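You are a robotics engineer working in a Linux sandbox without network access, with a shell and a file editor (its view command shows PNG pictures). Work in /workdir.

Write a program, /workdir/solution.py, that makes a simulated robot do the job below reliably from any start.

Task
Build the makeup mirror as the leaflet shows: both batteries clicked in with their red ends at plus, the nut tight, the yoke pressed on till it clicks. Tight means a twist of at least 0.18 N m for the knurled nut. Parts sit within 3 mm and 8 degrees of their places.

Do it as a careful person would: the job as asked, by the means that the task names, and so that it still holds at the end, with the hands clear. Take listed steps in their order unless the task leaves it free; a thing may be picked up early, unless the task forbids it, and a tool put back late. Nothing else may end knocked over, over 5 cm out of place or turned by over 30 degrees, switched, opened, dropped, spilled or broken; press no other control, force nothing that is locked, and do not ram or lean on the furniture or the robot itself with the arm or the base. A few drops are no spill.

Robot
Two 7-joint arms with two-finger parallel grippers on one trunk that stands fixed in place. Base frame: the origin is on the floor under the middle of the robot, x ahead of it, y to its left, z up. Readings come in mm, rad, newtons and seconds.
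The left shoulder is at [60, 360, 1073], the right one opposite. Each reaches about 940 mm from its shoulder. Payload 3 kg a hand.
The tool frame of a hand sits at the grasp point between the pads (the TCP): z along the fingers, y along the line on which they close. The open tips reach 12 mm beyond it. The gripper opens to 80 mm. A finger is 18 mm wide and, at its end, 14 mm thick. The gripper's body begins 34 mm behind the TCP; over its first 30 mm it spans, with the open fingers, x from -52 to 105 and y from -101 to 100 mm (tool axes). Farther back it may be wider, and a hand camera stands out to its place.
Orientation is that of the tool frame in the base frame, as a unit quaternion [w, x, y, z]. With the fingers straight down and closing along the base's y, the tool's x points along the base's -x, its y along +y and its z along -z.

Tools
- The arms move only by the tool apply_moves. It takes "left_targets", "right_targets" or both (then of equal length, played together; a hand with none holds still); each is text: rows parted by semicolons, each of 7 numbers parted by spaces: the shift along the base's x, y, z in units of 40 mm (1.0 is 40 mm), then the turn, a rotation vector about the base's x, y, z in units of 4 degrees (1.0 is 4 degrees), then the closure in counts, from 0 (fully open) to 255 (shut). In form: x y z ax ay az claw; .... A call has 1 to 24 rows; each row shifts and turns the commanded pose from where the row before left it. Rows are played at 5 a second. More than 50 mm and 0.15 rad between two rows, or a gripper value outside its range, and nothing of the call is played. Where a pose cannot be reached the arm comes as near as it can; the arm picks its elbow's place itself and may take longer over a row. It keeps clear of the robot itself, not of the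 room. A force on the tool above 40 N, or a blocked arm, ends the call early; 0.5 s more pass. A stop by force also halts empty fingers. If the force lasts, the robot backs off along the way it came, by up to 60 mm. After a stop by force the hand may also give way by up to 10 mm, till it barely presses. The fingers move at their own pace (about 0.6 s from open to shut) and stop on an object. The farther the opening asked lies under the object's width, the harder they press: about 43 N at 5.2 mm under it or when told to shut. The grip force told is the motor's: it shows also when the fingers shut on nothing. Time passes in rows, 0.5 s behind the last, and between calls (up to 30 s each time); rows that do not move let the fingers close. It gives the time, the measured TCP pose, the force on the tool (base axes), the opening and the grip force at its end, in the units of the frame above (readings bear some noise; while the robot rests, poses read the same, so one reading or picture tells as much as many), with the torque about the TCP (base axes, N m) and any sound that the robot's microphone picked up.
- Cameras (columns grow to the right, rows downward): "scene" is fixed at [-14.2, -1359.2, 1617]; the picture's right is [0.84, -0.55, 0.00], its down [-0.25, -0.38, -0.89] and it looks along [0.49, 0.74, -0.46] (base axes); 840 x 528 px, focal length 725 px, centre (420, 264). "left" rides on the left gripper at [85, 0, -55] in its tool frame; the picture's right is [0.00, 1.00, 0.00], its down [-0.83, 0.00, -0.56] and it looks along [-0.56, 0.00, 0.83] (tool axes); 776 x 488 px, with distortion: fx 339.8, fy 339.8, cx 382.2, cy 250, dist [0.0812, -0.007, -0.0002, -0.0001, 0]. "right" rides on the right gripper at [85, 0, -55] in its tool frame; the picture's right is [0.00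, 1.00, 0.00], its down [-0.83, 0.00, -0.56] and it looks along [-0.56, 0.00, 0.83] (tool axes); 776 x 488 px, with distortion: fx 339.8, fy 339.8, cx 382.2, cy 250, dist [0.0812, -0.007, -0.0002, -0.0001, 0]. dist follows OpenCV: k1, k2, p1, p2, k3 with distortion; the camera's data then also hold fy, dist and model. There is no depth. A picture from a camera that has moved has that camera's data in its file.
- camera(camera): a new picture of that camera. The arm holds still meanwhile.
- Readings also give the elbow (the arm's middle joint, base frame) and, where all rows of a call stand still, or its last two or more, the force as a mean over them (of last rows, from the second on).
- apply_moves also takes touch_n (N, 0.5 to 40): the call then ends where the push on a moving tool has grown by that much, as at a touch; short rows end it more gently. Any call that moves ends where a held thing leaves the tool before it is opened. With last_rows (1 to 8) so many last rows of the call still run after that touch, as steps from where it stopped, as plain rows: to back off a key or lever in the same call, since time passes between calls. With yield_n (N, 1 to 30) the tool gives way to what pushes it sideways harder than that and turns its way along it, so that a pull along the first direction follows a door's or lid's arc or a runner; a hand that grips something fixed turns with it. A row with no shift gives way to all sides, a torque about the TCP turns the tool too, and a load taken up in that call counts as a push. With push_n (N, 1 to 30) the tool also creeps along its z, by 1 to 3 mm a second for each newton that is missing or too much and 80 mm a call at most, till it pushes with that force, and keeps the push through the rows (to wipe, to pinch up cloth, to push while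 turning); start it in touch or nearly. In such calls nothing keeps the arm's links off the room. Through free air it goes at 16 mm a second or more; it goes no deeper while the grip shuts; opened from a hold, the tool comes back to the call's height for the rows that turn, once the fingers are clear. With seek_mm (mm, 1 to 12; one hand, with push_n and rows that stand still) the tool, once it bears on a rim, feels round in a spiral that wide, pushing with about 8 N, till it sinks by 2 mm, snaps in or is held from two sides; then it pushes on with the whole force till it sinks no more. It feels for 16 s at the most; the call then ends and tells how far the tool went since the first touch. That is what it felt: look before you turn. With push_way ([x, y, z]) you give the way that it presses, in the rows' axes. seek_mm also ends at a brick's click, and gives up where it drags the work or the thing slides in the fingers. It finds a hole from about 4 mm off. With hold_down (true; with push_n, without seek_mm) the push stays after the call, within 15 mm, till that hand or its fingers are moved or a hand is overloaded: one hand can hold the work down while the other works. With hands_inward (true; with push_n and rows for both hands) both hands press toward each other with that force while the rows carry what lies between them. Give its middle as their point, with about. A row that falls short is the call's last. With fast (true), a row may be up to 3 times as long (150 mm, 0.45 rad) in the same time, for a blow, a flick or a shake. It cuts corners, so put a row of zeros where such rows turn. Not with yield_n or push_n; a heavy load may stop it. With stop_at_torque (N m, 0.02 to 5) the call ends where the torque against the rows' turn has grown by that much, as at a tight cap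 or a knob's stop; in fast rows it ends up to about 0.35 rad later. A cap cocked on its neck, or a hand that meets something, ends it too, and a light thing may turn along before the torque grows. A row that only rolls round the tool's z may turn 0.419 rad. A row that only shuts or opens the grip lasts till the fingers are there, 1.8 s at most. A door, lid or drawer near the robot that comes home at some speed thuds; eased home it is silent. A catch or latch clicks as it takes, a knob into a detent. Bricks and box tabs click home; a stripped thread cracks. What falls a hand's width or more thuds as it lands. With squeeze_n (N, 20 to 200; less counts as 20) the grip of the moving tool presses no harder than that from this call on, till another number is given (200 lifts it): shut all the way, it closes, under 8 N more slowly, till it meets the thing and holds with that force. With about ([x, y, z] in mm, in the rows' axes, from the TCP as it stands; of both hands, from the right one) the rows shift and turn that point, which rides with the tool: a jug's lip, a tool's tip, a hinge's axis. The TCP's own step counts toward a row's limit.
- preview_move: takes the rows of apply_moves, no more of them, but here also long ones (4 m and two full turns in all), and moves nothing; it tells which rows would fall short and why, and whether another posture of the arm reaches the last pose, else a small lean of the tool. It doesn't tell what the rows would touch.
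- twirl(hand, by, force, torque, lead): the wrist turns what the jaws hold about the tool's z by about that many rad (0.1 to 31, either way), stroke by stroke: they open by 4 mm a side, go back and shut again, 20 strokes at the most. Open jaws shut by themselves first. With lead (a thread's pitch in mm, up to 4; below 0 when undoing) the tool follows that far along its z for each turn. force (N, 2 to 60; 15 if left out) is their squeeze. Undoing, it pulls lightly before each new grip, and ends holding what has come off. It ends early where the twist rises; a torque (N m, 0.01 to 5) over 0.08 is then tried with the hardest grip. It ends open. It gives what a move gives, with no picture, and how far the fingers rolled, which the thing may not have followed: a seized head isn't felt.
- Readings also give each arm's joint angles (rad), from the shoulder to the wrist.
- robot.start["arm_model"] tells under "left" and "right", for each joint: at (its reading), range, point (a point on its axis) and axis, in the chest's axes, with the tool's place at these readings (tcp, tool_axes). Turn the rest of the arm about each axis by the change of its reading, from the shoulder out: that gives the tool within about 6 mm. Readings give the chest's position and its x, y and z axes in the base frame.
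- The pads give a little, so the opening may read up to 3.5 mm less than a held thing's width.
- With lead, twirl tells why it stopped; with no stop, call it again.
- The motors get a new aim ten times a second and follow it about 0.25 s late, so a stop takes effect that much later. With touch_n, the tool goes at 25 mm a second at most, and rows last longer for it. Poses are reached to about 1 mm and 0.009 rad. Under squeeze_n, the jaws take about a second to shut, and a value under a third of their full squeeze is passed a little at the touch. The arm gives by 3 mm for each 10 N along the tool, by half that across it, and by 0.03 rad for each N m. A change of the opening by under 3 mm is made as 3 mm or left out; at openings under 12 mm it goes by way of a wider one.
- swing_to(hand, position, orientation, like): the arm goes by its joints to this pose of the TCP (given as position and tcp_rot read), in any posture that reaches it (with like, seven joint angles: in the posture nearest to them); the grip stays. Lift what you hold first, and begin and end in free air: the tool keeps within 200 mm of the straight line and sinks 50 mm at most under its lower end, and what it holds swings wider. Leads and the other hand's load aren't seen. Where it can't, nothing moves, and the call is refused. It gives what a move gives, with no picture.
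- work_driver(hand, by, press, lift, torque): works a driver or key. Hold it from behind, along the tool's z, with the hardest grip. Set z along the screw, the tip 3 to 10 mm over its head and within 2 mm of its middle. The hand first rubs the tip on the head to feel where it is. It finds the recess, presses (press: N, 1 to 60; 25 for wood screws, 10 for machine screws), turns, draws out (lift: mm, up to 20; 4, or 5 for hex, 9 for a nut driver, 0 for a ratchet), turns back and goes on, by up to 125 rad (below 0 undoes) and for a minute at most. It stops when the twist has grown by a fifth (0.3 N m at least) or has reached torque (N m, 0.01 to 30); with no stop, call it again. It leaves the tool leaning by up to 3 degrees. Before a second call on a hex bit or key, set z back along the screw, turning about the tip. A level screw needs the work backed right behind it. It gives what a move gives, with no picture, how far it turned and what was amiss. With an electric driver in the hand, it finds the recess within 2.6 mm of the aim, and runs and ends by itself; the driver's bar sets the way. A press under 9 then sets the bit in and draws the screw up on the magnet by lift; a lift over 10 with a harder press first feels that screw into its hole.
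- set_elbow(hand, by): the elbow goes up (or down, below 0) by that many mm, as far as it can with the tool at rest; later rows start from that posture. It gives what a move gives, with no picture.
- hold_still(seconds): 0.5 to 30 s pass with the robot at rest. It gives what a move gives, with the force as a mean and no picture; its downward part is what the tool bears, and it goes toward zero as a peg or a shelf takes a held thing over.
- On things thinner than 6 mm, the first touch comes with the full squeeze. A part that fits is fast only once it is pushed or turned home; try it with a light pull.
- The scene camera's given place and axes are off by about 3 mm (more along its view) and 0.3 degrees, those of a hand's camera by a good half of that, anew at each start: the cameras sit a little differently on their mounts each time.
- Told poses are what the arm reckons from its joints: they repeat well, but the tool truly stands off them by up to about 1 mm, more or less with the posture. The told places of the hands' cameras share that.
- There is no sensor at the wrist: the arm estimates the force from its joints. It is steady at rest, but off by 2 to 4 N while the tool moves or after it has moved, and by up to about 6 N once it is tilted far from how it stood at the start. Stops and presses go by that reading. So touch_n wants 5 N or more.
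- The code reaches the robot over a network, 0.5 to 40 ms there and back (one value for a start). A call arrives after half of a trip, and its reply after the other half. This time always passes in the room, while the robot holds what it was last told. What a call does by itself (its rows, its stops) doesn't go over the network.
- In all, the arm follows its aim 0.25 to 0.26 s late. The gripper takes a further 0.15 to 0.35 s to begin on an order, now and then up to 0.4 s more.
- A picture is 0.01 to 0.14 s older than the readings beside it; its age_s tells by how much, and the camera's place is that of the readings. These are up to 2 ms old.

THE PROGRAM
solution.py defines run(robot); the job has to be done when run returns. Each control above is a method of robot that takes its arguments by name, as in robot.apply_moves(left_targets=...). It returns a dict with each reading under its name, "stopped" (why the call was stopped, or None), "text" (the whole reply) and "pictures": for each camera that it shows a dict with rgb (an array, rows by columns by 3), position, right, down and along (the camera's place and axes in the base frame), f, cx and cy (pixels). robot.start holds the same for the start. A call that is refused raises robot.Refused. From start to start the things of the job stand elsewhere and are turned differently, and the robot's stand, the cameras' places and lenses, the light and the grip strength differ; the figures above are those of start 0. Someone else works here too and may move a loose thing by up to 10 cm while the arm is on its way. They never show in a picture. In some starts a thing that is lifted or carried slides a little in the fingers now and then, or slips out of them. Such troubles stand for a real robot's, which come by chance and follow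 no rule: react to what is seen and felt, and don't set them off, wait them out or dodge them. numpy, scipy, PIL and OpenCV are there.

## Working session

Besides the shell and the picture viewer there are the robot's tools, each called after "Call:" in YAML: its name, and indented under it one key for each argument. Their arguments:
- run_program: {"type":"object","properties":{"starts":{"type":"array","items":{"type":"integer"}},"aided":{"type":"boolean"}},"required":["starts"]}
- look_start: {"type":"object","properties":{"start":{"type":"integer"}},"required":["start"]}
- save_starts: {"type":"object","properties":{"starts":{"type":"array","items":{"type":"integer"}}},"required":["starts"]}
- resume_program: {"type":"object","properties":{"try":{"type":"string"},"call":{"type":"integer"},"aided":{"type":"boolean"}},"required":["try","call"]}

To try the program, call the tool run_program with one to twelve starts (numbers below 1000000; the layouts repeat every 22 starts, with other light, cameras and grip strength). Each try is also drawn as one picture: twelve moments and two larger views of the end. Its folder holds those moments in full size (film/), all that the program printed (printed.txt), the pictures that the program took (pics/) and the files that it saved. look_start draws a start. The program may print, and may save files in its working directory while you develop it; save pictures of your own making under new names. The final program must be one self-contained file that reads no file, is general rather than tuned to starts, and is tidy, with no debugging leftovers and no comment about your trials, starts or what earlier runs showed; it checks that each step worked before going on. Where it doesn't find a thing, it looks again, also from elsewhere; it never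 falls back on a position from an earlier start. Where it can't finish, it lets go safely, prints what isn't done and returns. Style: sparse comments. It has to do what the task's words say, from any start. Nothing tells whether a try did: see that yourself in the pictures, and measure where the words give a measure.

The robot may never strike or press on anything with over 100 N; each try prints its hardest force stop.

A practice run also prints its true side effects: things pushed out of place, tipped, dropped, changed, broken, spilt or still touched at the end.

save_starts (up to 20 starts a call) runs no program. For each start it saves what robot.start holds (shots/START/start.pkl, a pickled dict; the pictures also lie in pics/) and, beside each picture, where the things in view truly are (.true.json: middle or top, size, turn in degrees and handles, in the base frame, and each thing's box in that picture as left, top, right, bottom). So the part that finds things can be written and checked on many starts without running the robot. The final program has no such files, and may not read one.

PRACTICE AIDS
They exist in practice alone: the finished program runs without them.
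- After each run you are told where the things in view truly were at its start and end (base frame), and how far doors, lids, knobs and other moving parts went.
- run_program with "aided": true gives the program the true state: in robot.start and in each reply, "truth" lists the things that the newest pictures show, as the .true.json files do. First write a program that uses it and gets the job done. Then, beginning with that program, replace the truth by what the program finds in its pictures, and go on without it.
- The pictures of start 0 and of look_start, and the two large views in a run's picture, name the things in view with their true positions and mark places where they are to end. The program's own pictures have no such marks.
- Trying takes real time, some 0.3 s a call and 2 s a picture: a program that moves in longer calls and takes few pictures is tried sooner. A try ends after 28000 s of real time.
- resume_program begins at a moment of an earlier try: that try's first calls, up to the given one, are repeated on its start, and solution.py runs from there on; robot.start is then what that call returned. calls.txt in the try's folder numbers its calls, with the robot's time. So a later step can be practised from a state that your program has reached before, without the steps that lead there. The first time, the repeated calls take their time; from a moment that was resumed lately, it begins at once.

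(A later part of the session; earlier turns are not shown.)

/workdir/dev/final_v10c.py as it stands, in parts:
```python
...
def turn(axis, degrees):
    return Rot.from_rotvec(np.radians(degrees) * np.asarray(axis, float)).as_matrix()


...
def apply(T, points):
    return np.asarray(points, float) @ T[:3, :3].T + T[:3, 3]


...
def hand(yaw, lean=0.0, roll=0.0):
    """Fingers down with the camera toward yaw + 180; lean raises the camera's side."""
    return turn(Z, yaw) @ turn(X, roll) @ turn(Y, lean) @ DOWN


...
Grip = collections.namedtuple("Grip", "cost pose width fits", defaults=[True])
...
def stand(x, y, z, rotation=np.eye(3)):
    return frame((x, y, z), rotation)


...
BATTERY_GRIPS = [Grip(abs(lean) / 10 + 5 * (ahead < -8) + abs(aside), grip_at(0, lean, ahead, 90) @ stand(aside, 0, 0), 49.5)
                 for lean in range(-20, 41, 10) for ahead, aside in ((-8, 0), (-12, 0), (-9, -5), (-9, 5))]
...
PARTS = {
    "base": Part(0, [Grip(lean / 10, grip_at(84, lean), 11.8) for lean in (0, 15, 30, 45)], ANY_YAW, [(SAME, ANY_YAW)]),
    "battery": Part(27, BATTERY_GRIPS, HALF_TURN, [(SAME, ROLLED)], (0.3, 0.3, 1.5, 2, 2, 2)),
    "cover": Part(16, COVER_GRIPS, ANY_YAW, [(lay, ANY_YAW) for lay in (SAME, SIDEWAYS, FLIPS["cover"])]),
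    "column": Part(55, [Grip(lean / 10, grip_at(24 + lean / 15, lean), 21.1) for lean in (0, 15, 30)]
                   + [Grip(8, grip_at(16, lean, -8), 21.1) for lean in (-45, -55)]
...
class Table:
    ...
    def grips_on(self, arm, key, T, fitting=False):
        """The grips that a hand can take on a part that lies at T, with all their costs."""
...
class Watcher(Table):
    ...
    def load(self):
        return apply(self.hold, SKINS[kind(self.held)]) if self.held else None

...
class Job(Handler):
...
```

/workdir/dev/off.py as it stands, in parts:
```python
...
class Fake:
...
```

```bash
cd /workdir; cat /tmp/t6.py; cat dev/src/z_debug.py; python3 -c "
import numpy as np; print(np.load('dev/wedges.npy').round(1))"
```

```text
import sys; sys.path.insert(0,'/workdir/dev')
from dv import *
W=np.load('/workdir/dev/wedges.npy')
dense=np.concatenate([s.skin(1.5) for s in HOLDERS if s.solid]); dense=dense[dense[:,2]>21]; rod=np.concatenate([s.skin(4) for s in ROD+BLADE])
def corner(lean,c,h,yaw=90):
    R=hand(yaw,lean); k=R@np.array([-9,0,12.]) if lean>0 else R@np.array([9,0,12.])
    return frame(np.array([0,c,h])-k,R)
print(apply(corner(40,0,0),[(-9,0,12),(9,0,12),(85,0,-55)]))
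FB={e:[Box((-9.2,9.2),(s*24.5,s*(24.75+e/2+14.3)),(-9,12)) for s in SIDES] for e in (9,5)}
for x,y,a in W:
    T=stand(x,y,23,turn(Z,a)); out=[]
    for extra in (9,5):
      best_=None
      for h in np.arange(-2,7.1,1):
        for spin in HALF_TURN:
          for lean in (20,30,40,48):
            for c in (-4,-2,0,2,4):
              P=T@spin@corner(lean,c,h)
              if (P[:3,0]@(T[:3,3]*(1,1,0)))>0: continue
              r=distance_to(FB[extra],P,dense)
              if r>0.3: r=min(r,distance_to(HAND+FB[extra],P,rod)-1)
              if r>0.3 and (best_ is None or abs(c)<abs(best_[2])): best_=(float(h),lean,c)
        if best_: break
      out.append(best_)
    print(np.round([x,y,a]),out)


import pickle, traceback, time as _time
def extra(r): return [l[:120] for l in r['text'].split('\n') if not l.startswith(('left','right','chest','time','head pan','stops so'))]
def f1(v): return '('+' '.join('%.1f'%x for x in np.ravel(v))+')'
def f2(v): return '('+' '.join('%.2f'%x for x in np.ravel(v))+')'
CALLS=[0]; JOINTS=[]; FITS=[]; VIEWS=[]; STATES={}
def log(*a):
    with open('log.txt','a') as f: print('[%d]'%CALLS[0],*a,file=f)
def log_move(arm,goal,n,options):
    e=arm.pose[:3,3]-goal[:3,3]
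    log('  mv',arm.side[0],'t%.0f'%arm.reading['time_s'],n,f1(arm.pose[:3,3]),'y%.0f'%tilt_and_yaw(arm.pose)[1],'e',f1(e),'%.1f'%gap(arm.pose,goal)[1],'F',f1(arm.read('ft_force')),'Tz %.2f'%arm.read('wrist_torque')[2],'w%.1f'%arm.width,' '.join('%s=%s'%kv for kv in options.items()),extra(arm.reading) or '')
TN=dict(leaflet='mirror leaflet',base='mirror base',head='mirror head',yoke='yoke',cover='battery cover',battery='battery',nut='knurled nut',column='column')
MID=dict(base=54.5,cover=19.5,column=12.5,nut=6,yoke=45.5,head=0,battery=0,leaflet=0)
def note_pose(tag,key,T,robot):
    if 'rest' in key: return log(tag,key,f1(T[:3,3]),'%.1f'%heading(T[:,0]),[(t['centre'],t['yaw'],t['tilt']) for t in robot.truth if t['name']=='mirror rest'])
    n=key.split()[0]; c=apply(T,MID[n]*Z); t=[t for t in robot.truth if t['name']==TN[n]]; s=''
    if t and n!='leaflet':
        t=min(t,key=lambda t:norm(c-t['centre'])); s='err '+f1(c-t['centre'])+('' if n in ROUND else ' yaw %.1f'%((heading(T[:,0])-t['yaw']+90)%180-90))
    log(tag,key,f1(T[:3,3]),'%.1f'%heading(T[:,0]),s)
def note_view(view,arm):
    view.call=CALLS[0]; VIEWS.append(dict(call=CALLS[0],side=arm.side,pose=view.pose,tool=view.tool,width=arm.width,at=view.picture['position'],truth=arm.robot.truth))
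    log('look',arm.side[0],'|'.join('%s %s y%d t%d'%(t['name'].split()[-1],f1(t['centre']).replace('.0',''),t['yaw'],t['tilt']) for t in arm.robot.truth if 'rest' not in t['name'] and 'leaf' not in t['name'] and norm(np.array(t['centre'])-view.tool[:3,3])<170))
def note_fit(name,view,T0,T,share,solids=None):
    FITS.append(dict(name=name,call=getattr(view,'call',0),T0=T0,T=T,share=share))
def dump():
    pickle.dump(dict(joints=JOINTS,fits=FITS,views=VIEWS,states=STATES),open('dbg.pkl','wb'))
def save_state(job,tag):
    STATES[tag]=pickle.loads(pickle.dumps(dict(call=CALLS[0],job={k:(tuple(v) if k=='grip' and v else v) for k,v in job.__dict__.items() if k not in('robot','left','right','views','arm')},active=job.arm.side,views=[(v.picture,v.pose,v.tool) for v in job.views] if tag.startswith('looking') else None,arms={a.side:dict(wood=a.wood,calibrated=a.calibrated,mount=a.mount,opening=a.opening,shoulder=a.shoulder,roll_range=a.roll_range) for a in(job.left,job.right)})))
    log('=====',tag)
def note_nut(job,tag='nut rel'):
    y={t['name']:t['yaw'] for t in job.robot.truth}
    if 'knurled nut' in y and 'mirror base' in y: log(tag,'%.0f'%((y['mirror base']-y['knurled nut'])%360),'base',y['mirror base'])
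DROPS={}; WEDGES=[]
def wedge_test(job,slot):
    if not WEDGES or WEDGES[0][0]!=len(job.fitted): return
    _,psi,near=WEDGES.pop(0); arm=job.arm; B=job.base; s=math.copysign(1,slot[1,3])
    arm.rise(14); part=arm.pose@job.hold
    lean=part@frame(rotation=turn(X,-s*18))
    P=shifted(lean@inv(job.hold),-s*near*B[:3,1])
    for a in (psi,-psi,psi/2,-psi/2):
        Q=B@frame(rotation=turn(Z,a))@inv(B)@P
        if arm.slack(Q)>0: break
    arm.go(P,step=10)
    arm.play([B@frame(rotation=turn(Z,k*a))@inv(B)@P for k in np.linspace(0,1,14)[1:]])
    arm.lower(12,6,3); arm.jaws(60); arm.rise(25); arm.jaws(0); log('DROPPED battery',f1(arm.pose[:3,3]),a,near); raise Trouble('wedged on purpose')
def drop_test(job,poses):
    n=job.held and kind(job.held)
    if DROPS.get(n) and len(poses)>8:
        k=min(max(1,round(DROPS[n].pop(0)*len(poses))-2),len(poses)-5); arm=job.arm
        rows=list(arm.rows(arm.pose,poses[:k+4])); claw=round(255*(1-min(80,arm.width+10)/80))
        rows[k:]=[r.rpartition(' ')[0]+' %d'%claw for r in rows[k:]]
        for part in (rows[:-24],rows[-24:]):
            if part: arm.reading=job.robot.apply_moves(**{arm.side+'_targets':';'.join(part)})
        arm.jaws(0); log('DROPPED',n,f1(arm.pose[:3,3])); raise Trouble('dropped on purpose')
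    return poses
class Counting:
    def __init__(s,r): s._r=r; s.start=r.start; s.Refused=r.Refused; s.truth=r.start.get('truth',[])
    def __getattr__(s,n):
        f=getattr(s._r,n)
        def g(**k):
            CALLS[0]+=1; r=f(**k)
            if 'right_joint angles' in r: JOINTS.append({k:v for k,v in r.items() if k.split('_',1)[-1] in ('position','tcp_rot','joint angles','elbow')}|dict(call=CALLS[0]))
            if r.get('truth'): s.truth=r['truth']
            return r
        return g
def resumed(robot,run,tag,root=None):
    st=pickle.load(open('/workdir/runs/%s/dbg.pkl'%run,'rb'))['states'][tag]
    job=Job.__new__(Job); job.robot=robot; job.mishaps=[]; job.aim=None; job.__dict__.update(st['job']); CALLS[0]=st['call']; job.grip=job.grip and Grip(*job.grip)
    for side in('left','right'):
        a=Arm.__new__(Arm); a.robot=robot; a.side=side; a.clicked=False; a.__dict__.update(st['arms'][side]); setattr(job,side,a)
    job.arm=getattr(job,st['active']); job.views=[View(*v) for v in pickle.load(open('/workdir/runs/%s/dbg.pkl'%(root or run),'rb'))['states']['looking over the table']['views']]
    r=robot.hold_still(seconds=0.5); job.left.reading=job.right.reading=r
    return job
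[[ 12.2  10.5 -38. ]
 [ 21.8   3.8 -40. ]
 [  8.6  -9.1  48. ]
 [  4.6 -19.6  47. ]
 [  9.1   8.2 -34. ]
 [ -9.2 -13.2 -33. ]
 [-12.6  -5.9 -35. ]
 [ 12.5   9.4 -48. ]
 [ 19.    4.  -49. ]
 [ 13.2 -10.8  41. ]
 [ 20.   -0.7  44. ]
 [ 10.8  -6.6  41. ]
 [  5.9 -13.6  42. ]
 [  9.  -16.   62. ]
 [  8.5  14.7 -45. ]
 [ 14.6   7.8 -46. ]
 [ 11.8  12.6 -42. ]
 [ -9.5  -8.5 -56. ]
 [ -4.2  14.6  53. ]
 [ -6.3  16.   43. ]
 [ -5.2  12.   42. ]
 [ -5.1  15.2  59. ]
 [  3.4  38.3  53. ]
 [  3.9  42.8  52. ]]
```

```bash
cd /workdir; cat dev/src/b_arm.py; sed -n 1,200p dev/src/a_vision.py
```

```text
# ---------------------------------------------------------------- arms

DOWN = np.diag([-1.0, 1.0, -1.0])
OPEN = 80.0
Posture = collections.namedtuple("Posture", "wrist forearm pin bend roll")


class Trouble(Exception):
    """A step did not go as planned."""


def hand(yaw, lean=0.0, roll=0.0):
    """Fingers down with the camera toward yaw + 180; lean raises the camera's side."""
    return turn(Z, yaw) @ turn(X, roll) @ turn(Y, lean) @ DOWN


def shifted(T, by):
    return frame(T[:3, 3] + by, T[:3, :3])


def lifted(T, by):
    """A hand pose drawn back as steeply as it can be without a finger crossing the gap between them."""
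    return shifted(T, by * unit(Z - T[2, 1] * T[:3, 1]))


def spins(axis, angles):
    return [frame(rotation=turn(axis, angle)) for angle in angles]


def tilt_and_yaw(T):
    axis = np.cross(-Z, T[:3, 2])
    tilt = unit(axis) * math.atan2(norm(axis), -T[2, 2])
    return tilt, heading(-Rot.from_rotvec(-tilt).apply(T[:3, 0]))


def gap(A, B):
    return norm(A[:3, 3] - B[:3, 3]), norm(six_of(inv(A) @ B)[3:])


class Arm:
    def __init__(self, robot, side):
        self.robot, self.side, self.reading, self.opening = robot, side, robot.start, OPEN
        chest = frame(robot.start["chest position"], np.transpose(robot.start["chest axes"]))
        self.shoulder = apply(chest, robot.start["arm_model"][side]["point"][0])
        model = robot.start["arm_model"][side]
        self.roll_range = np.sort(np.degrees(model["range"][6]) * np.dot(model["axis"][6], model["tool_axes"][2]))
        self.mount = inv(self.pose) @ camera_pose(robot.start["pictures"][side])
        self.first_shot = robot.start["pictures"][side], self.pose
        self.calibrated, self.wood, self.clicked = False, None, False

    def read(self, name):
        return np.array(self.reading[f"{self.side}_{name}"], float)

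    @property
    def pose(self):
        return frame(self.read("position"), Rot.from_quat(np.roll(self.read("tcp_rot"), -1)).as_matrix())

    @property
    def width(self):
        return float(self.read("grip_width"))

    @property
    def twist(self):
        return float(self.read("wrist_torque")[2])

    def posture(self, T):
        """Estimates the wrist's centre, the directions of the forearm and the wrist's pin, and its bend and roll."""
        flange, z = apply(T, (0, 0, -207)), T[:3, 2]
        wrist = flange - 88 * unit(flange - self.shoulder)
        for _ in range(3):
            span = wrist - self.shoulder
            length = min(max(norm(span), 100), 719)
            corner = math.acos((length ** 2 + 393 ** 2 - 327 ** 2) / (2 * length * 393)) + 0.21
            across_arm = unit(cross(Z, span))
            forearm = (math.cos(corner) * span + math.sin(corner) * cross(across_arm, span)) / norm(span)
            pin = cross(forearm, z)
            sign = 1 if pin @ across_arm > -0.3 * norm(pin) else -1
            pin = sign * unit(pin)
            wrist = flange - 88 * cross(z, pin)
        bend = sign * math.degrees(math.acos(np.clip(forearm @ z, -1, 1)))
        roll = math.degrees(math.atan2(cross(pin, T[:3, 1]) @ z, pin @ T[:3, 1]))
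        middle = self.roll_range.mean()
        return Posture(wrist, forearm, pin, bend, middle + wrap(roll - middle))

    def slack(self, T):
        """How far a pose lies inside the arm's reach; below 0 it is out of reach."""
        wrist, _, _, bend, roll = self.posture(T)
        # With the wrist nearly straight, the forearm takes over some of the roll.
        spare_roll = min(roll - self.roll_range[0], self.roll_range[1] - roll) - 5 + max(0, 25 - abs(bend))
        return min(714 - norm(wrist - self.shoulder), bend + 10, 3 * spare_roll)

    def route(self, start, goal, step=40.0, other_way=False):
        """Poses from start to goal, turning the way round that keeps the wrist in its range."""
        (tilt0, yaw0), (tilt1, yaw1) = tilt_and_yaw(start), tilt_and_yaw(goal)
        radial0, radial1 = (heading(T[:3, 3] - self.shoulder) for T in (start, goal))
        wanted = radial1 - radial0 - (self.posture(goal).roll - self.posture(start).roll)
        swing = wrap(yaw1 - yaw0)
        if abs(swing) > 20:
            swing += 360 * round((wanted - swing) / 360)
        swing -= other_way * math.copysign(360, swing)
        shift = goal[:3, 3] - start[:3, 3]
        tilting = np.degrees(tilt1 - tilt0)
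        angle = max(norm(tilting + swing * Rot.from_rotvec(tilt).apply(Z)) for tilt in (tilt0, tilt1))
        count = math.ceil(max(norm(shift) / step, max(angle, math.hypot(swing, norm(tilting))) / 8, 1))
        speeds = np.r_[0.3, 0.7, np.ones(count - 2), 0.7, 0.3] if count > 1 else np.ones(1)
        return [frame(start[:3, 3] + k * shift, Rot.from_rotvec(tilt0 + k * (tilt1 - tilt0)).as_matrix()
                      @ hand(yaw0 + k * swing)) for k in np.cumsum(speeds) / speeds.sum()]

    def rows(self, start, poses):
        claw = round(255 * (1 - self.opening / OPEN))
        for a, b in zip([start] + poses, poses):
            spin = Rot.from_matrix(b[:3, :3] @ a[:3, :3].T).as_rotvec(degrees=True)
            yield " ".join(f"{v:.4f}" for v in np.r_[(b[:3, 3] - a[:3, 3]) / 40, spin / 4]) + f" {claw}"

    def misses(self, poses):
        """Asks the robot where along the poses the arm would fall short; counts from the end, which is 0."""
        poses = poses[::-math.ceil(len(poses) / 24)][::-1]
        try:
            text = self.robot.preview_move(**{f"{self.side}_targets": ";".join(self.rows(self.pose, poses))})["text"]
        except self.robot.Refused:
            return [0]
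        listed = re.search(r"fall short: rows? ([\d, ]+)", text)
        if listed: log('preview', text[:200])  #D
        return [len(poses) - int(row) for row in re.findall(r"\d+", listed[1])] if listed else []

    def reaches(self, *goals, by=()):
        """Whether the arm would get to each of the goals in turn, after going by some poses."""
        poses = list(by)
        for goal in goals:
            poses += self.route(poses[-1] if poses else self.pose, goal)
            if 0 in self.misses(poses):
                return False
        return True

    def play(self, poses, **options):
        """Moves through the poses; gives why the robot stopped early, or None."""
        rows = list(self.rows(self.pose, poses))
        for i in range(0, len(rows), 24):
            self.reading = self.robot.apply_moves(**{f"{self.side}_targets": ";".join(rows[i:i + 24])}, **options)
            self.clicked |= bool(re.search(r"^heard.*(snap|click)", self.reading["text"], re.M))
            if self.reading["stopped"]:
                break
        log_move(self, poses[-1], len(rows), options)  #D
        return self.reading["stopped"]

    def move(self, goal, step=40.0, **options):
        return self.play(self.route(self.pose, goal, step), **options)

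    def go(self, goal, step=40.0, within=None, **options):
        """A move through free air."""
        for _ in range(3):
            stopped = self.move(goal, step, **options)
            if stopped:
                raise Trouble(stopped)
            distance, angle = gap(self.pose, goal)
            if distance < (within or 3) and angle < (within or 2) or max(distance, angle) > 15:
                break
        if distance > 4 or angle > 3:
            raise Trouble("a pose was out of reach")

    def lower(self, depth, force=8, step=4.0):
        """Goes straight down till it touches something; tells whether it did."""
        return bool(self.move(shifted(self.pose, -depth * Z), step, touch_n=force))

    def rise(self, height, step=20.0):
        stopped = self.move(shifted(self.pose, height * Z), step)
        if stopped:
            raise Trouble(stopped)

    def spin(self, degrees, step=20.0, **options):
        """Turns the downward hand about its own axis, anticlockwise from above."""
        count = math.ceil(abs(degrees) / step + 1e-6)
        speeds = np.r_[0.4, np.ones(count), 0.4]
        return self.play([self.pose @ spin for spin in spins(-Z, degrees * np.cumsum(speeds) / speeds.sum())], **options)

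    def seek(self):
        """Feels round for the hole under a part that bears on a rim."""
        self.play([self.pose] * 3, push_n=10, seek_mm=6, push_way=[0, 0, -1])

    def press(self):
        """Presses straight down, harder each time, till something has clicked; tells whether it has."""
        for force, step in ((24, 1.2), (32, 1.2), (39, 1.2), (39, 2.5), (39, 4)):
            self.lower(22, force, step)
            if self.clicked:
                return True
        return False

    def untwist(self):
        """Brings the joints back to their usual posture, high over the table."""
        self.rise(max(1100 - self.pose[2, 3], 10))
        self.reading = self.robot.swing_to(hand=self.side, position=[620, math.copysign(220, self.shoulder[1]), 1120],
                                           orientation=[0, 0, 1, 0], like=list(self.robot.start[f"{self.side}_joint angles"]))
        log_move(self, self.pose, 0, {'swing': np.degrees(self.read("joint angles")).round()})  #D

    def jaws(self, opening):
        self.opening = opening
        self.play([self.pose] * 2)
        return self.width

    def view_of(self, picture, tool):
        return View(picture, tool @ self.mount, tool, [(fingers(self.width), tool)], self.wood)

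    def look(self):
        view = self.view_of(self.robot.camera(camera=self.side)["pictures"][self.side], self.pose); note_view(view, self); return view  #D
        return self.view_of(self.robot.camera(camera=self.side)["pictures"][self.side], self.pose)

    def calibrate(self, picture, tool):
        """Corrects the camera's mount by where the open fingers show in a picture."""
        camera = tool @ self.mount
        seen, share = fit(PADS, tool, [View(picture, camera, tool)], np.array([1.5, 1.5, 2.5, 0.15, 0.15, 0.15]), camera, 30)
        log('calib', self.side, f2(six_of(inv(tool) @ seen)), '%.2f' % share)  #D
        if share > 0.65:
            self.mount, self.calibrated = inv(seen) @ camera, True
import collections
import functools
import itertools
import math
import re
from dataclasses import dataclass

import cv2
import numpy as np
from scipy import ndimage
from scipy.spatial import cKDTree
from scipy.spatial.transform import Rotation as Rot

X, Y, Z = np.eye(3)
SIDES = (-1, 1)
TABLE = 740.0
inv = np.linalg.inv
norm = np.linalg.norm


# ---------------------------------------------------------------- geometry

def turn(axis, degrees):
    return Rot.from_rotvec(np.radians(degrees) * np.asarray(axis, float)).as_matrix()


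def frame(position=(0, 0, 0), rotation=np.eye(3)):
    T = np.eye(4)
    T[:3, :3], T[:3, 3] = rotation, position
    return T


def nudge(six):
    return frame(six[:3], Rot.from_rotvec(six[3:], degrees=True).as_matrix())


def six_of(T):
    return np.r_[T[:3, 3], Rot.from_matrix(T[:3, :3]).as_rotvec(degrees=True)]


def apply(T, points):
    return np.asarray(points, float) @ T[:3, :3].T + T[:3, 3]


def unit(v):
    return v / np.maximum(norm(v, axis=-1, keepdims=True), 1e-9)


def cross(a, b):
    return np.array([a[1] * b[2] - a[2] * b[1], a[2] * b[0] - a[0] * b[2], a[0] * b[1] - a[1] * b[0]])


def wrap(degrees):
    return (degrees + 180) % 360 - 180


def heading(v):
    return math.degrees(math.atan2(v[1], v[0]))


def line(a, b, spacing):
    a, b = np.asarray(a, float), np.asarray(b, float)
    n = max(2, round(norm(b - a) / spacing))
    share = (np.arange(n) + 1) / (n + 1)
    return a + share[:, None] * (b - a), np.tile(unit(b - a), (n, 1))


def ring(radius, height, count=12):
    angle = np.arange(count) * 2 * np.pi / count
    return np.c_[radius * np.cos(angle), radius * np.sin(angle), np.full(count, height)]


def mirrored(*points):
    return [(s * x, t * y, z) for x, y, z in points for s in SIDES for t in (SIDES if y else (1,))]


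def grid_of(xs, ys, zs):
    return np.stack(np.meshgrid(xs, ys, zs), -1).reshape(-1, 3).astype(float)


class Stroke:
    solid = False

    def __init__(self, a, b):
        self.a, self.b = a, b

    def edges(self, eye, spacing):
        yield line(self.a, self.b, spacing)

    def raised(self, height):
        return Stroke(self.a + height * Z, self.b + height * Z)


class Cylinder:
    """Its shown edges are among the end circles (a, b) and the sides (s)."""

    def __init__(self, a, b, radius, shown="abs", solid=True):
        self.a, self.b = np.array(a, float), np.array(b, float)
        self.radius, self.shown, self.solid = radius, shown, solid
        self.length = norm(self.b - self.a)
        self.axis = (self.b - self.a) / self.length

    def edges(self, eye, spacing):
        away = eye - self.a
        away = away - (away @ self.axis) * self.axis
        e1 = unit(away)
        e2 = np.cross(self.axis, e1)
        count = int(np.clip(2 * np.pi * self.radius / spacing, 12, 120))
        angle = np.linspace(0, 2 * np.pi, count, endpoint=False)[:, None]
        cos, sin = np.cos(angle), np.sin(angle)
        for key, end in (("a", self.a), ("b", self.b)):
            if key in self.shown:
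                yield end + self.radius * (cos * e1 + sin * e2), cos * e2 - sin * e1
        if "s" in self.shown and self.radius < 0.8 * norm(away):
            near = self.radius / norm(away)
            for side in SIDES:
                offset = self.radius * (near * e1 + side * math.sqrt(1 - near ** 2) * e2)
                yield line(self.a + offset, self.b + offset, spacing)

    def raised(self, height):
        return Cylinder(self.a + height * Z, self.b + height * Z, self.radius, self.shown, self.solid)

    def skin(self, spacing):
        e1 = unit(np.cross(self.axis, (0.6, 0.7, 0.3)))
        spokes = np.concatenate([ring(r, 0, max(6, round(2 * np.pi * r / spacing)))
                                 for r in np.arange(self.radius, 0, -2 * spacing)])
        spokes = spokes[:, :2] @ [e1, np.cross(self.axis, e1)]
        return np.concatenate([spokes + middle for middle in np.linspace(self.a, self.b, 2 + int(self.length / spacing))])

    def span(self, origin, rays, shrink):
        origin = origin - self.a
        height, climb = origin @ self.axis, rays @ self.axis + 1e-9
        o, d = origin - height * self.axis, rays - climb[:, None] * self.axis
        dd, od = (d * d).sum(1) + 1e-9, d @ o
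        half = np.sqrt(np.maximum(od ** 2 - dd * (o @ o - (self.radius - shrink) ** 2), 0))
        ends = np.sort([(shrink - height) / climb, (self.length - shrink - height) / climb], axis=0)
        return np.maximum((-od - half) / dd, ends[0]), np.minimum((-od + half) / dd, ends[1])


class Box:
    """Its shown edges are those along the named axes."""

    def __init__(self, xs, ys, zs, shown="xyz", solid=True):
        self.limits, self.shown, self.solid = np.sort(np.array([xs, ys, zs], float)), shown, solid

    def edges(self, eye, spacing):
        for axis, key in enumerate("xyz"):
            i, j = (axis + 1) % 3, (axis + 2) % 3
            for u in self.limits[i] if key in self.shown else ():
                for v in self.limits[j]:
                    ends = np.zeros((2, 3))
                    ends[:, axis], ends[:, i], ends[:, j] = self.limits[axis], u, v
                    yield line(*ends, spacing)

    def raised(self, height):
        return Box(*(self.limits + height * Z[:, None]), self.shown, self.solid)

    def skin(self, spacing):
        return grid_of(*[np.linspace(low, high, 2 + int((high - low) / spacing)) for low, high in self.limits])

    def span(self, origin, rays, shrink):
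        t = np.sort([(self.limits[:, 0] + shrink - origin) / (rays + 1e-9),
                     (self.limits[:, 1] - shrink - origin) / (rays + 1e-9)], axis=0)
        return t[0].max(1), t[1].min(1)


def post(radius, low, high, shown="abs"):
    return Cylinder((0, 0, low), (0, 0, high), radius, shown)


def circle(radius, height):
    return Cylinder((0, 0, height - 1), (0, 0, height), radius, "b", solid=False)


def hidden(solids, T, eye, points, shrink):
    origin = apply(inv(T), eye)
    rays = apply(inv(T), points) - origin
    blocked = np.zeros(len(points), bool)
    for solid in solids:
        if solid.solid:
            enter, leave = solid.span(origin, rays, shrink)
            blocked |= (leave > np.maximum(enter, 0)) & (enter < 1)
    return blocked


def outline(solids, eye, spacing):
    points, tangents = map(np.concatenate, zip(*[edge for solid in solids for edge in solid.edges(eye, spacing)]))
    seen = ~hidden(solids, np.eye(4), eye, points, 0.25)
    return points[seen], tangents[seen]


def fingers(width):
    steps = ((9.5, 0, 15, -9, 12), (10, 8, 20, -19, -9), (11, 9, 27, -45, -19))
    return [Box((-half, half), (side * (width / 2 + inner), side * (width / 2 + outer)), (low, high), "")
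            for side in SIDES for half, inner, outer, low, high in steps]


# ---------------------------------------------------------------- pictures

def camera_pose(picture):
```

```bash
cd /workdir; cat dev/dv.py dev/off.py dev/mk dev/ed.py dev/sm dev/lg; sed -n 1,133p dev/src/a2_parts.py
```

```text
# dev: load the views of a run with truth
import sys,glob,json,pickle,os; sys.path.insert(0,'/workdir/dev')
import off, numpy as np, cv2
from PIL import Image
m=off.load(); m.log=lambda *a:None
globals().update({k:v for k,v in m.__dict__.items() if not k.startswith('__')})
np.set_printoptions(precision=2,suppress=True,linewidth=170)
def rundir(run): return sorted(glob.glob('/workdir/runs/%s'%run) or glob.glob('/workdir/runs/%s*'%run))[0]
def pic(f):
    p=json.load(open(f[:-4]+'.json')); p['rgb']=np.array(Image.open(f).convert('RGB')); return p
class Run:
    def __init__(s,run):
        s.dir=rundir(run); s.d=pickle.load(open(s.dir+'/dbg.pkl','rb'))
        s.files=[(f[:-5]+'.png',json.load(open(f))) for f in sorted(glob.glob(s.dir+'/pics/*.json')) if 'scene' not in f and 'true' not in f]
        s.calls={v['call']:v for v in s.d['views']}
    def view(s,call):
        v=s.calls[call]; c=[(f,j) for f,j in s.files if v['side'] in os.path.basename(f)]
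        f=min(c,key=lambda fj:norm(np.array(fj[1]['position'])-v['at'])+1e-4*abs(int(os.path.basename(fj[0])[:3])-call))[0]
        V=View(pic(f),v['pose'],v['tool'],[(fingers(v['width']),v['tool'])]); V.truth=v['truth']; V.file=f; V.width=v['width']; V.call=call; return V
    def fits(s,name=None): return [f for f in s.d['fits'] if name is None or f['name'].startswith(name)]
def overlay(v,items,size=500,pad=1.2,rot=True,dots=True):
    Q=[]
    for solids,T in items:
        eye=apply(inv(T),v.eye); W=apply(T,outline(solids,eye,norm(eye)/90)[0]); Q.append(v.project(W[v.sees(W)]))
    q=np.concatenate(Q)
    if len(q)==0: return np.zeros((size,size,3),np.uint8)
    mid=(q.min(0)+q.max(0))/2; k=size/(max((q.max(0)-q.min(0)).max(),30)*pad)*(-1 if rot else 1)
    M=np.array([[k,0,size/2-k*mid[0]],[0,k,size/2-k*mid[1]]])
    im=cv2.warpAffine(v.picture['rgb'],M,(size,size),flags=cv2.INTER_CUBIC)
    if dots:
      for p in q@M[:,:2].T+M[:,2]: cv2.circle(im,(int(round(p[0]*8)),int(round(p[1]*8))),8,(0,255,0),-1,cv2.LINE_AA,3)
    return im
def show(ims,cols=2,out='/tmp/a.png'):
    ims=list(ims)
    while len(ims)%cols: ims.append(np.zeros_like(ims[0]))
    Image.fromarray(np.vstack([np.hstack(ims[i:i+cols]) for i in range(0,len(ims),cols)])).save(out)
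import sys,pickle,importlib.util,numpy as np,os
def load(path='/workdir/solution.py'):
    spec=importlib.util.spec_from_file_location('sol',path); m=importlib.util.module_from_spec(spec); sys.modules['sol']=m; spec.loader.exec_module(m)
    m.log=lambda *a: print(*a)
    return m
class Fake:
    Refused=Exception
    def __init__(s,start): s.start=pickle.load(open('/workdir/shots/%d/start.pkl'%start,'rb')); s.truth=[]
def job_of(m,run,tag):
    d=pickle.load(open('/workdir/runs/%s/dbg.pkl'%run,'rb')); st=d['states'][tag]
    j=m.Job(Fake(int(run.split('start')[1])%22)); j.__dict__.update(st['job'])
    for a in (j.left,j.right): a.__dict__.update(st['arms'][a.side])
    return j
def true_job(m,s):
    import layouts
    L=layouts.layout(s); j=m.Job(Fake(s)); j.wall=520.
    def P(n,z): t=L[n]; return m.frame((*t['centre'][:2],z),m.turn(m.Z,t['yaw']))
    j.loose={'base':P('mirror base',740),'cover':P('battery cover',740),'column':P('column',740),'nut':P('knurled nut',740),'yoke':P('yoke',752),'head':P('mirror head',813),'battery 1':P('b0',755),'battery 2':P('b1',755)}
    j.rests={'yoke':j.loose['yoke'],'head':j.loose['head'],'battery':P('battery rest',755)}
    f='/workdir/dev/leaflets.pkl'
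    if os.path.exists(f) and s%22 in pickle.load(open(f,'rb')): j.loose['leaflet']=pickle.load(open(f,'rb'))[s%22]
    return j
#!/bin/bash
cd /workdir; python3 dev/build.py a_vision a2_parts b_arm c_plan d_job ${1:-x1}
def sub(p,*pairs):
    p='/workdir/dev/src/'+p+'.py'; s=open(p).read()
    for a,b in zip(pairs[::2],pairs[1::2]):
        assert s.count(a)==1,(s.count(a),a); s=s.replace(a,b)
    open(p,'w').write(s)
def put(p,name,text):
    "replace the def of that name"
    import re
    p='/workdir/dev/src/'+p+'.py'; s=open(p).read()
    m=list(re.finditer(r'^( *)def %s\(.*\n(?:(?:\1 .*)?\n)*'%name,s,re.M)); assert len(m)==1,(len(m),name); m=m[0]
    tail=len(m.group(0))-len(m.group(0).rstrip('\n'))
    open(p,'w').write(s[:m.start()]+text.strip('\n')+'\n'*tail+s[m.end():] if text.strip() else s[:m.start()]+s[m.end():])
#!/bin/bash
# sm RUN : per-start summary
for d in /workdir/runs/$1*; do echo "== $(basename $d)"; grep -E "${2:-TROUBLE|Traceback|Error|poor|real time|click|left to go|seat |wall|base goes|confirm|turn 0}" $d/log.txt | grep -v " mv " | sed -E 's/ \([0-9. -]+\) [-0-9.]+ err/ err/' | cut -c1-110 | tr '\n' ';' | sed 's/;\[/; [/g'; echo; done
#!/bin/bash
# lg RUN [from-pattern] : compact log
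d=$(ls -d /workdir/runs/$1*|head -1)
sed -n "/${2:-.}/,\$p" $d/log.txt | sed -E "s/ \(right hand\)| \(left hand\)//; s/the force on the tool changed by as much as was asked.*/touch/; s/(look .).*(\|[^|]*)$/\1 ..\2/; s/push_way=\[0, 0, -1\]//" | cut -c1-${3:-170}


# ---------------------------------------------------------------- finding the parts

def on_table(height, rotation=np.eye(3)):
    return frame((0, 0, TABLE + height), rotation)


def upright_ring(radius, y, angles):
    return [(radius * math.sin(a), y, radius * math.cos(a)) for a in np.radians(angles)]


@dataclass
class Stance:
    """A way for a thing to lie: the (colour, points) that show it, its pose at the origin, and the yaws and
    heights to try."""
    colours: list
    pose: np.ndarray
    yaws: range = range(1)
    lifts: tuple = (0,)


SHEET = frame((0, 0, 0), turn(X, -30))
LEAFLET = [Box((-211, 211), (0, 2), (0, 305))]
SOLIDS = {"leaflet": LEAFLET, "base": BASE, "head": HEAD, "yoke": YOKE, "cover": COVER, "battery": BATTERY, "nut": NUT,
          "column": COLUMN, "battery rest": [Box((-45, 45), (-40, 40), (-15, -7))],
          "yoke rest": [Box((-40, 40), (-40, 40), (-12, 0)), post(4, 0, 15)],
          "head rest": [Box((-85, 85), (-40, 40), (-73, -61))] + [Box((60 * s, 77 * s), (-9, 9), (-61, 5.5)) for s in SIDES]}
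BATTERY_COLOURS = [("blue", grid_of(range(-20, 8, 6), 0, 0)), ("red", grid_of((15, 19, 22), 0, 0)),
                   ("no blue", grid_of((-18, -6, 6), (-12, 12), 0))]
YOKE_COLOURS = [("copper", [yoke_arc(a) for a in range(-75, 76, 10)]), ("copper", ring(6, 18, 6)),
                ("copper", mirrored((74.5, 0, 90), (68, 7, 90), (62, 7, 90)))]
COVER_COLOURS = [("white", np.r_[ring(60, 24, 16), ring(35, 24, 8)]), ("no white", ring(80, 14, 16)),
                 ("no copper", ring(66, 20, 16)), ("white", ring(30, 24, 16))]
NUT_COLOURS = [("brass", ring(11, 12)), ("no brass", ring(22, 10))]
COLUMN_COLOURS = [("copper", np.r_[ring(8.8, 24, 8), ring(4, 6, 4)]), ("no copper", ring(19, 20))]
LAID_OUT = {
    "leaflet": Stance([("white", grid_of(range(-200, 201, 50), 0, (8, 40))), ("white", grid_of((-204, 204), 0, (8, 40))),
                       ("wood", grid_of(range(-200, 201, 25), -9, -5)), ("no white", grid_of((-220, 220), -2, (-3, 3)))],
                      on_table(0) @ SHEET, range(-135, -44, 2)),
    "base": Stance([("copper", ring(61.5, 16, 16)), ("white", ring(53, 16, 16)), ("no white", ring(70, 16))], on_table(0)),
    "head": Stance([("copper", upright_ring(58, 0, range(-70, 71, 14))), ("white", upright_ring(49, 8, range(0, 360, 20))),
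                    ("no white", upright_ring(38, 8, range(0, 360, 30))), ("no wood", mirrored((66, 0, 7)))],
                   on_table(73), range(0, 360, 5)),
    "yoke": Stance(YOKE_COLOURS + [("no copper", mirrored((18, 14, 16), (35, 14, 24), (48, 14, 34)))],
                   on_table(12), range(0, 180, 3)),
    "cover": Stance(COVER_COLOURS, on_table(0)),
    "battery": Stance(BATTERY_COLOURS, on_table(15), range(0, 360, 10)),
    "nut": Stance(NUT_COLOURS + [("no white", ring(26, 10))], on_table(0)),
    "column": Stance(COLUMN_COLOURS + [("dark", ring(2, 24, 4)), ("no white", ring(26, 12))], on_table(0)),
}
ON_ITS_SIDE = turn(Y, 90)
FALLEN = {
    "base": [LAID_OUT["base"]],
    "head": [Stance(LAID_OUT["head"].colours, on_table(73), range(0, 360, 5), (0, 106)),
             Stance([("copper", upright_ring(56, 5, range(0, 360, 20))), ("white", upright_ring(49, 8, range(0, 360, 20))),
                     ("no white", upright_ring(38, 8, range(0, 360, 30))), ("brass", mirrored((64, 0, 3), (68, 0, -3)))],
                    on_table(8.2, turn(X, 90)), range(0, 180, 4), (0, 12))],
    "yoke": [Stance(LAID_OUT["yoke"].colours, on_table(0), range(0, 180, 3), (0, 12, 94)),
             Stance(YOKE_COLOURS + [("no copper", mirrored((18, 0, 32), (35, 0, 42), (25, 0, 2), (48, 0, 14), (45, 0, 75)))],
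                    on_table(10.4, turn(X, 91)), range(0, 360, 3), (0, 12))],
    "cover": [Stance(COVER_COLOURS, on_table(0), lifts=(0, 12, 16)),
              Stance(COVER_COLOURS, on_table(38.8, turn(X, 180)), lifts=(0, 12))],
    "battery": [Stance(BATTERY_COLOURS, on_table(7), range(0, 360, 10), (0, 8, 16, 24))],
    "nut": [Stance(NUT_COLOURS, on_table(0), lifts=(0, 12, 40, 80, 90)),
            Stance([("brass", grid_of(0, (-11, -5, 5, 11), (3, 9))), ("no brass", grid_of(0, (-9, 0, 9), (-14, 26)))],
                   on_table(15.5, ON_ITS_SIDE), range(0, 180, 10))],
    "column": [Stance(COLUMN_COLOURS + [("no copper", ring(2, 24, 4))], on_table(0), lifts=(0, 12, 40, 55)),
               Stance([("copper", grid_of(-6, (-6, 0, 6), (3, 12, 21))), ("no copper", grid_of(0, (-17, 17), (3, 12, 21))),
                       ("no copper", grid_of(0, (-7, 0, 7), (-12, 37)))],
                      on_table(10.8, ON_ITS_SIDE), range(0, 180, 10), (0, 12, 40))],
    "head rest": [Stance([("no wood", mirrored((78, 33, -61), (40, 33, -61), (0, 33, -61), (30, 0, -61))),
                          ("wood", mirrored((95, 25, -73), (60, 50, -73), (0, 50, -73)))], on_table(73), range(0, 180, 3))],
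}
TILTED = {
    "head": [("copper", upright_ring(56, 4, range(0, 360, 20))), ("white", upright_ring(49, 8, range(0, 360, 20))),
             ("brass", mirrored((65, 0, 0)))],
    "yoke": [("copper", [yoke_arc(a) for a in range(-75, 76, 10)] + mirrored((68, 0, 75), (68, 0, 87), (4, 0, 4), (4, 0, 17)))],
    "cover": [("white", np.r_[ring(62, 22), ring(62, 4), ring(35, 23, 6), ring(10, 37, 6)])],
    "battery": BATTERY_COLOURS[:2],
    "nut": [("brass", np.r_[ring(14, 2), ring(14, 10)])],
    "column": [("copper", np.r_[ring(9, 2), ring(9, 23)])],
}
SKINS = {name: np.concatenate([solid.skin(14 if name == "leaflet" else 6) for solid in solids if solid.solid])
         for name, solids in SOLIDS.items()}
ON_TABLE = np.array([4, 4, 0.8, 0.2, 0.2, 4])
ANYHOW = np.array([5, 5, 6, 8, 8, 8])
ROUND = ("cover", "column", "nut")
WHOLE_TABLE = (400, 1130), (-720, 480)


def upright_pivot(T):
    return frame(T[:3, 3])


def middle_of(name, T):
    return apply(T, SKINS[name].mean(0))


def levelled(name, T):
    """The same pose, rolled so that the y axis of a lying cylinder is level."""
    if name != "battery" and (name not in ROUND or abs(T[2, 2]) > 0.999):
        return T
    axis = T[:3, 0 if name == "battery" else 2]
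    side = unit(np.cross(Z, axis))
    columns = [axis, side, np.cross(axis, side)] if name == "battery" else [np.cross(side, axis), side, axis]
    return frame(T[:3, 3], np.column_stack(columns))


def settled(name, T):
    """The same pose, raised if it reaches into the table."""
    return shifted(T, max(0, TABLE - apply(T, SKINS[name])[:, 2].min()) * Z)


def sightings(name, stances, views, area=WHOLE_TABLE, known=None):
    """The poses in which a thing seems to lie in an area, the likeliest first; also those in which it leans on known points."""
    found = []
    for stance, lift in [(stance, lift) for stance in stances for lift in stance.lifts]:
        for score, T in detect(stance.colours, shifted(stance.pose, lift * Z), stance.yaws, views, area, 3):
            if score > 0.6:
                near = sorted(views, key=lambda view: norm(view.eye - T[:3, 3]))[:4]
                T, share = fit(SOLIDS[name], T, near, ON_TABLE, upright_pivot(T))
                found.append((score ** 2 * share, T))
    for score, T in detect_tilted(TILTED[name], views, area, known) if known and name in TILTED else ():
        T, share = fit(SOLIDS[name], T, views, ANYHOW, frame(middle_of(name, T)), 10)
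        skin = apply(T, SKINS[name])
        if skin[:, 2].min() > TABLE - 4:
            found.append((score ** 2 * share * (0.8 if known.query(skin)[0].min() < 7 else 0.6), T))
    found.sort(key=lambda pair: -pair[0])
    log('sightings', name, ' '.join('%.2f %s z%.2f' % (m, f1(T[:3, 3]), T[2, 2]) for m, T in found[:4]))  #D
    poses = [T for merit, T in found if merit > 0.13]
    spots = np.array([middle_of(name, T)[:2] for T in poses])
    return [T for i, T in enumerate(poses) if (norm(spots[:i] - spots[i], axis=1) > 13).all()]
```

```bash
cd /workdir; sed -n 200,486p dev/src/a_vision.py | grep -n "HOLDERS\|^BASE\|^BATTERY\|^SKINS\|^ROD\|^BLADE\|^SOLIDS" ; grep -n -A8 "^HOLDERS\|^BATTERY =\|^SKINS" dev/src/a_vision.py | head -60; ls runs | grep 071; python3 - <<'E'
import pickle
d=pickle.load(open('/workdir/runs/071_start166/dbg.pkl','rb')) if False else None
E
```

```text
163:ROD = [post(5.4, 16, 76, "s"), post(5.9, 76, 92, "s"), post(5, 92, 94, "")]
164:BLADE = [Box((-4.35, 4.35), (-2.35, 2.35), (94, 108))]
165:HOLDERS = [solid for y in (-SLOT, SLOT) for s in SIDES for solid in (
171:BASE = [post(64.8, 0, 15.7, "b"), circle(57.7, 16)] + HOLDERS + ROD + BLADE
172:BATTERY = [Cylinder((-24.5, 0, 0), (11.5, 0, 0), 6.9), Cylinder((11.5, 0, 0), (24, 0, 0), 6.9, "bs")]
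364:HOLDERS = [solid for y in (-SLOT, SLOT) for s in SIDES for solid in (
365-    Box((26 * s, 29.5 * s), (y - 9, y + 9), (16, 30.7), "y"),
366-    Box((17 * s, 23 * s), (y + 7.5, y + 10.4), (16, 27.2), "x"),
367-    Box((17 * s, 23 * s), (y - 7.5, y - 10.4), (16, 27.2), "x"),
368-    Stroke((34, y + 0.8 * s, 16), (43.5, y + 0.8 * s, 16)),
369-    Stroke((38.7 + 0.8 * s, y - 4.8, 16), (38.7 + 0.8 * s, y + 4.8, 16)))]
370-BASE = [post(64.8, 0, 15.7, "b"), circle(57.7, 16)] + HOLDERS + ROD + BLADE
371:BATTERY = [Cylinder((-24.5, 0, 0), (11.5, 0, 0), 6.9), Cylinder((11.5, 0, 0), (24, 0, 0), 6.9, "bs")]
372-COVER = [post(64.8, 0, 24, "ab"), post(13.7, 24, 38.8, "bs"), circle(6.2, 38.8), circle(61, 0)]
373-COLUMN = [post(10.92, 0.6, 24.3)] + [
374-    circle(r, 12.45 + s * h) for s in SIDES for r, h in ((6.11, 11.65), (7.23, 12.5), (10.45, 12.5))]
375-NUT = [post(15.55, 0, 11.9, "ab"), circle(6.2, 11.9), circle(7.5, 0)]
376-YOKE = [post(10.45, 0.3, 20.7)] + [solid for s in SIDES for solid in (
377-    Box((60.2 * s, 76 * s), (-8.45, 8.45), (72.5, 91.3), "xz"), Stroke((76 * s, -8, 91.3), (76 * s, 8, 91.3)),
378-    *[Cylinder(yoke_arc(s * a), yoke_arc(s * (a + 10)), 4.06, "s") for a in range(5, 80, 10)])]
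379-HEAD = [across(57.8, 5), across(53.75, 8.2, "ab"), across(43.6, 8.2, "ab", solid=False)] + [
071_start157
071_start158
071_start159
071_start161
071_start162
071_start164
071_start165
071_start166
```

```bash
cd /workdir; cat > /tmp/t8.py <<'E'
import sys; sys.path.insert(0,'/workdir/dev')
import off, numpy as np, time, collections
m=off.load('/workdir/dev/final_v10c.py'); globals().update({k:v for k,v in m.__dict__.items() if not k.startswith('__')})
W=np.load('/workdir/dev/wedges.npy')
j=Job(off.Fake(0)); j.wall=520
def corner(lean,c,h):
    return stand(0,c,h,hand(90,lean))@stand(9,0,-12)
print(apply(corner(40,0,0),[(-9,0,12),(9,0,12),(85,0,-55)]))
old=list(BATTERY_GRIPS)
rng=np.random.default_rng(0)
bases=[stand(rng.uniform(700,790),rng.uniform(-260,-100),740,turn(Z,rng.uniform(0,360))) for _ in range(3*len(W))]
for leans,cs,hs in (((),(),()),((40,),(-3,0,3),(-1,1,3,5)),((25,45),(-3,0,3),(-1,1,3,5)),((15,30,45),(-4,-2,0,2,4),(-2,0,2,3.5,5))):
    new=[Grip(8+h+abs(c)/2,corner(l,c,h),49.5,False) for l in leans for c in cs for h in hs]
    tags={id(g):k for g,k in zip(new,[(l,c,h) for l in leans for c in cs for h in hs])}
    out=[]; t=time.time()
    for i,B in enumerate(bases):
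        x,y,a=W[i%len(W)]
        j.loose={'base':B,'battery 1':B@stand(x,y,23,turn(Z,a))}; j.fitted=[]
        best_=None
        for g in old+new:
            PARTS['battery'].grips=[g]
            for gg in j.grips_on(j.right,'battery 1',j.loose['battery 1']):
                if best_ is None or gg.cost<best_[0]: best_=(gg.cost,tags.get(id(g),'old'))
        out.append(best_)
    print(leans,cs,hs,sum(o is not None for o in out),'/',len(out),'%.1f s'%((time.time()-t)/len(out)))
    print(collections.Counter(o[1] for o in out if o).most_common(14))
    print('none:',sorted(collections.Counter(i%len(W) for i,o in enumerate(out) if o is None).items()))
E
OMP_NUM_THREADS=1 timeout 550 python3 /tmp/t8.py
```

```text
[[ 0.00000000e+00  0.00000000e+00  0.00000000e+00]
 [-3.06172864e-15 -1.37888000e+01  1.15701770e+01]
 [-6.42628346e-15 -2.89414078e+01  1.11747013e+02]]
() () () 16 / 72 0.1 s
[('old', 16)]
none: [(0, 3), (2, 1), (3, 1), (4, 3), (5, 3), (6, 3), (7, 3), (9, 3), (10, 2), (11, 3), (12, 3), (13, 3), (14, 3), (15, 3), (16, 3), (17, 1), (18, 3), (19, 3), (20, 3), (21, 3), (22, 3)]
(40,) (-3, 0, 3) (-1, 1, 3, 5) 36 / 72 0.1 s
[('old', 14), ((40, 0, 5), 7), ((40, 3, 5), 6), ((40, 3, 3), 5), ((40, 0, 3), 2), ((40, -3, 1), 1), ((40, 3, 1), 1)]
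none: [(0, 2), (3, 1), (4, 2), (5, 3), (7, 2), (9, 3), (10, 2), (11, 1), (12, 1), (13, 3), (14, 2), (15, 1), (16, 3), (17, 1), (18, 3), (19, 2), (21, 3), (22, 1)]
(25, 45) (-3, 0, 3) (-1, 1, 3, 5) 47 / 72 0.2 s
[('old', 15), ((45, 0, 5), 9), ((25, 3, 5), 9), ((25, 0, 5), 4), ((45, 3, 1), 4), ((45, 3, 5), 2), ((45, 0, 3), 2), ((45, 3, 3), 1), ((45, 3, -1), 1)]
none: [(3, 1), (4, 3), (5, 2), (7, 1), (9, 2), (10, 2), (11, 1), (12, 1), (13, 3), (14, 1), (17, 1), (18, 3), (21, 3), (22, 1)]
(15, 30, 45) (-4, -2, 0, 2, 4) (-2, 0, 2, 3.5, 5) 48 / 72 0.2 s
[('old', 14), ((45, 0, 5), 9), ((45, 4, 0), 4), ((30, 2, 5), 4), ((30, 4, 5), 3), ((45, 4, 5), 3), ((30, 0, 5), 2), ((45, -2, 0), 2), ((45, 4, 3.5), 1), ((30, 4, 3.5), 1), ((45, 4, 2), 1), ((30, -2, 2), 1), ((45, 4, -2), 1), ((15, 4, 5), 1)]
none: [(0, 1), (4, 3), (5, 2), (7, 2), (9, 2), (10, 2), (11, 1), (12, 1), (13, 3), (14, 1), (16, 2), (17, 1), (18, 1), (21, 2)]
```

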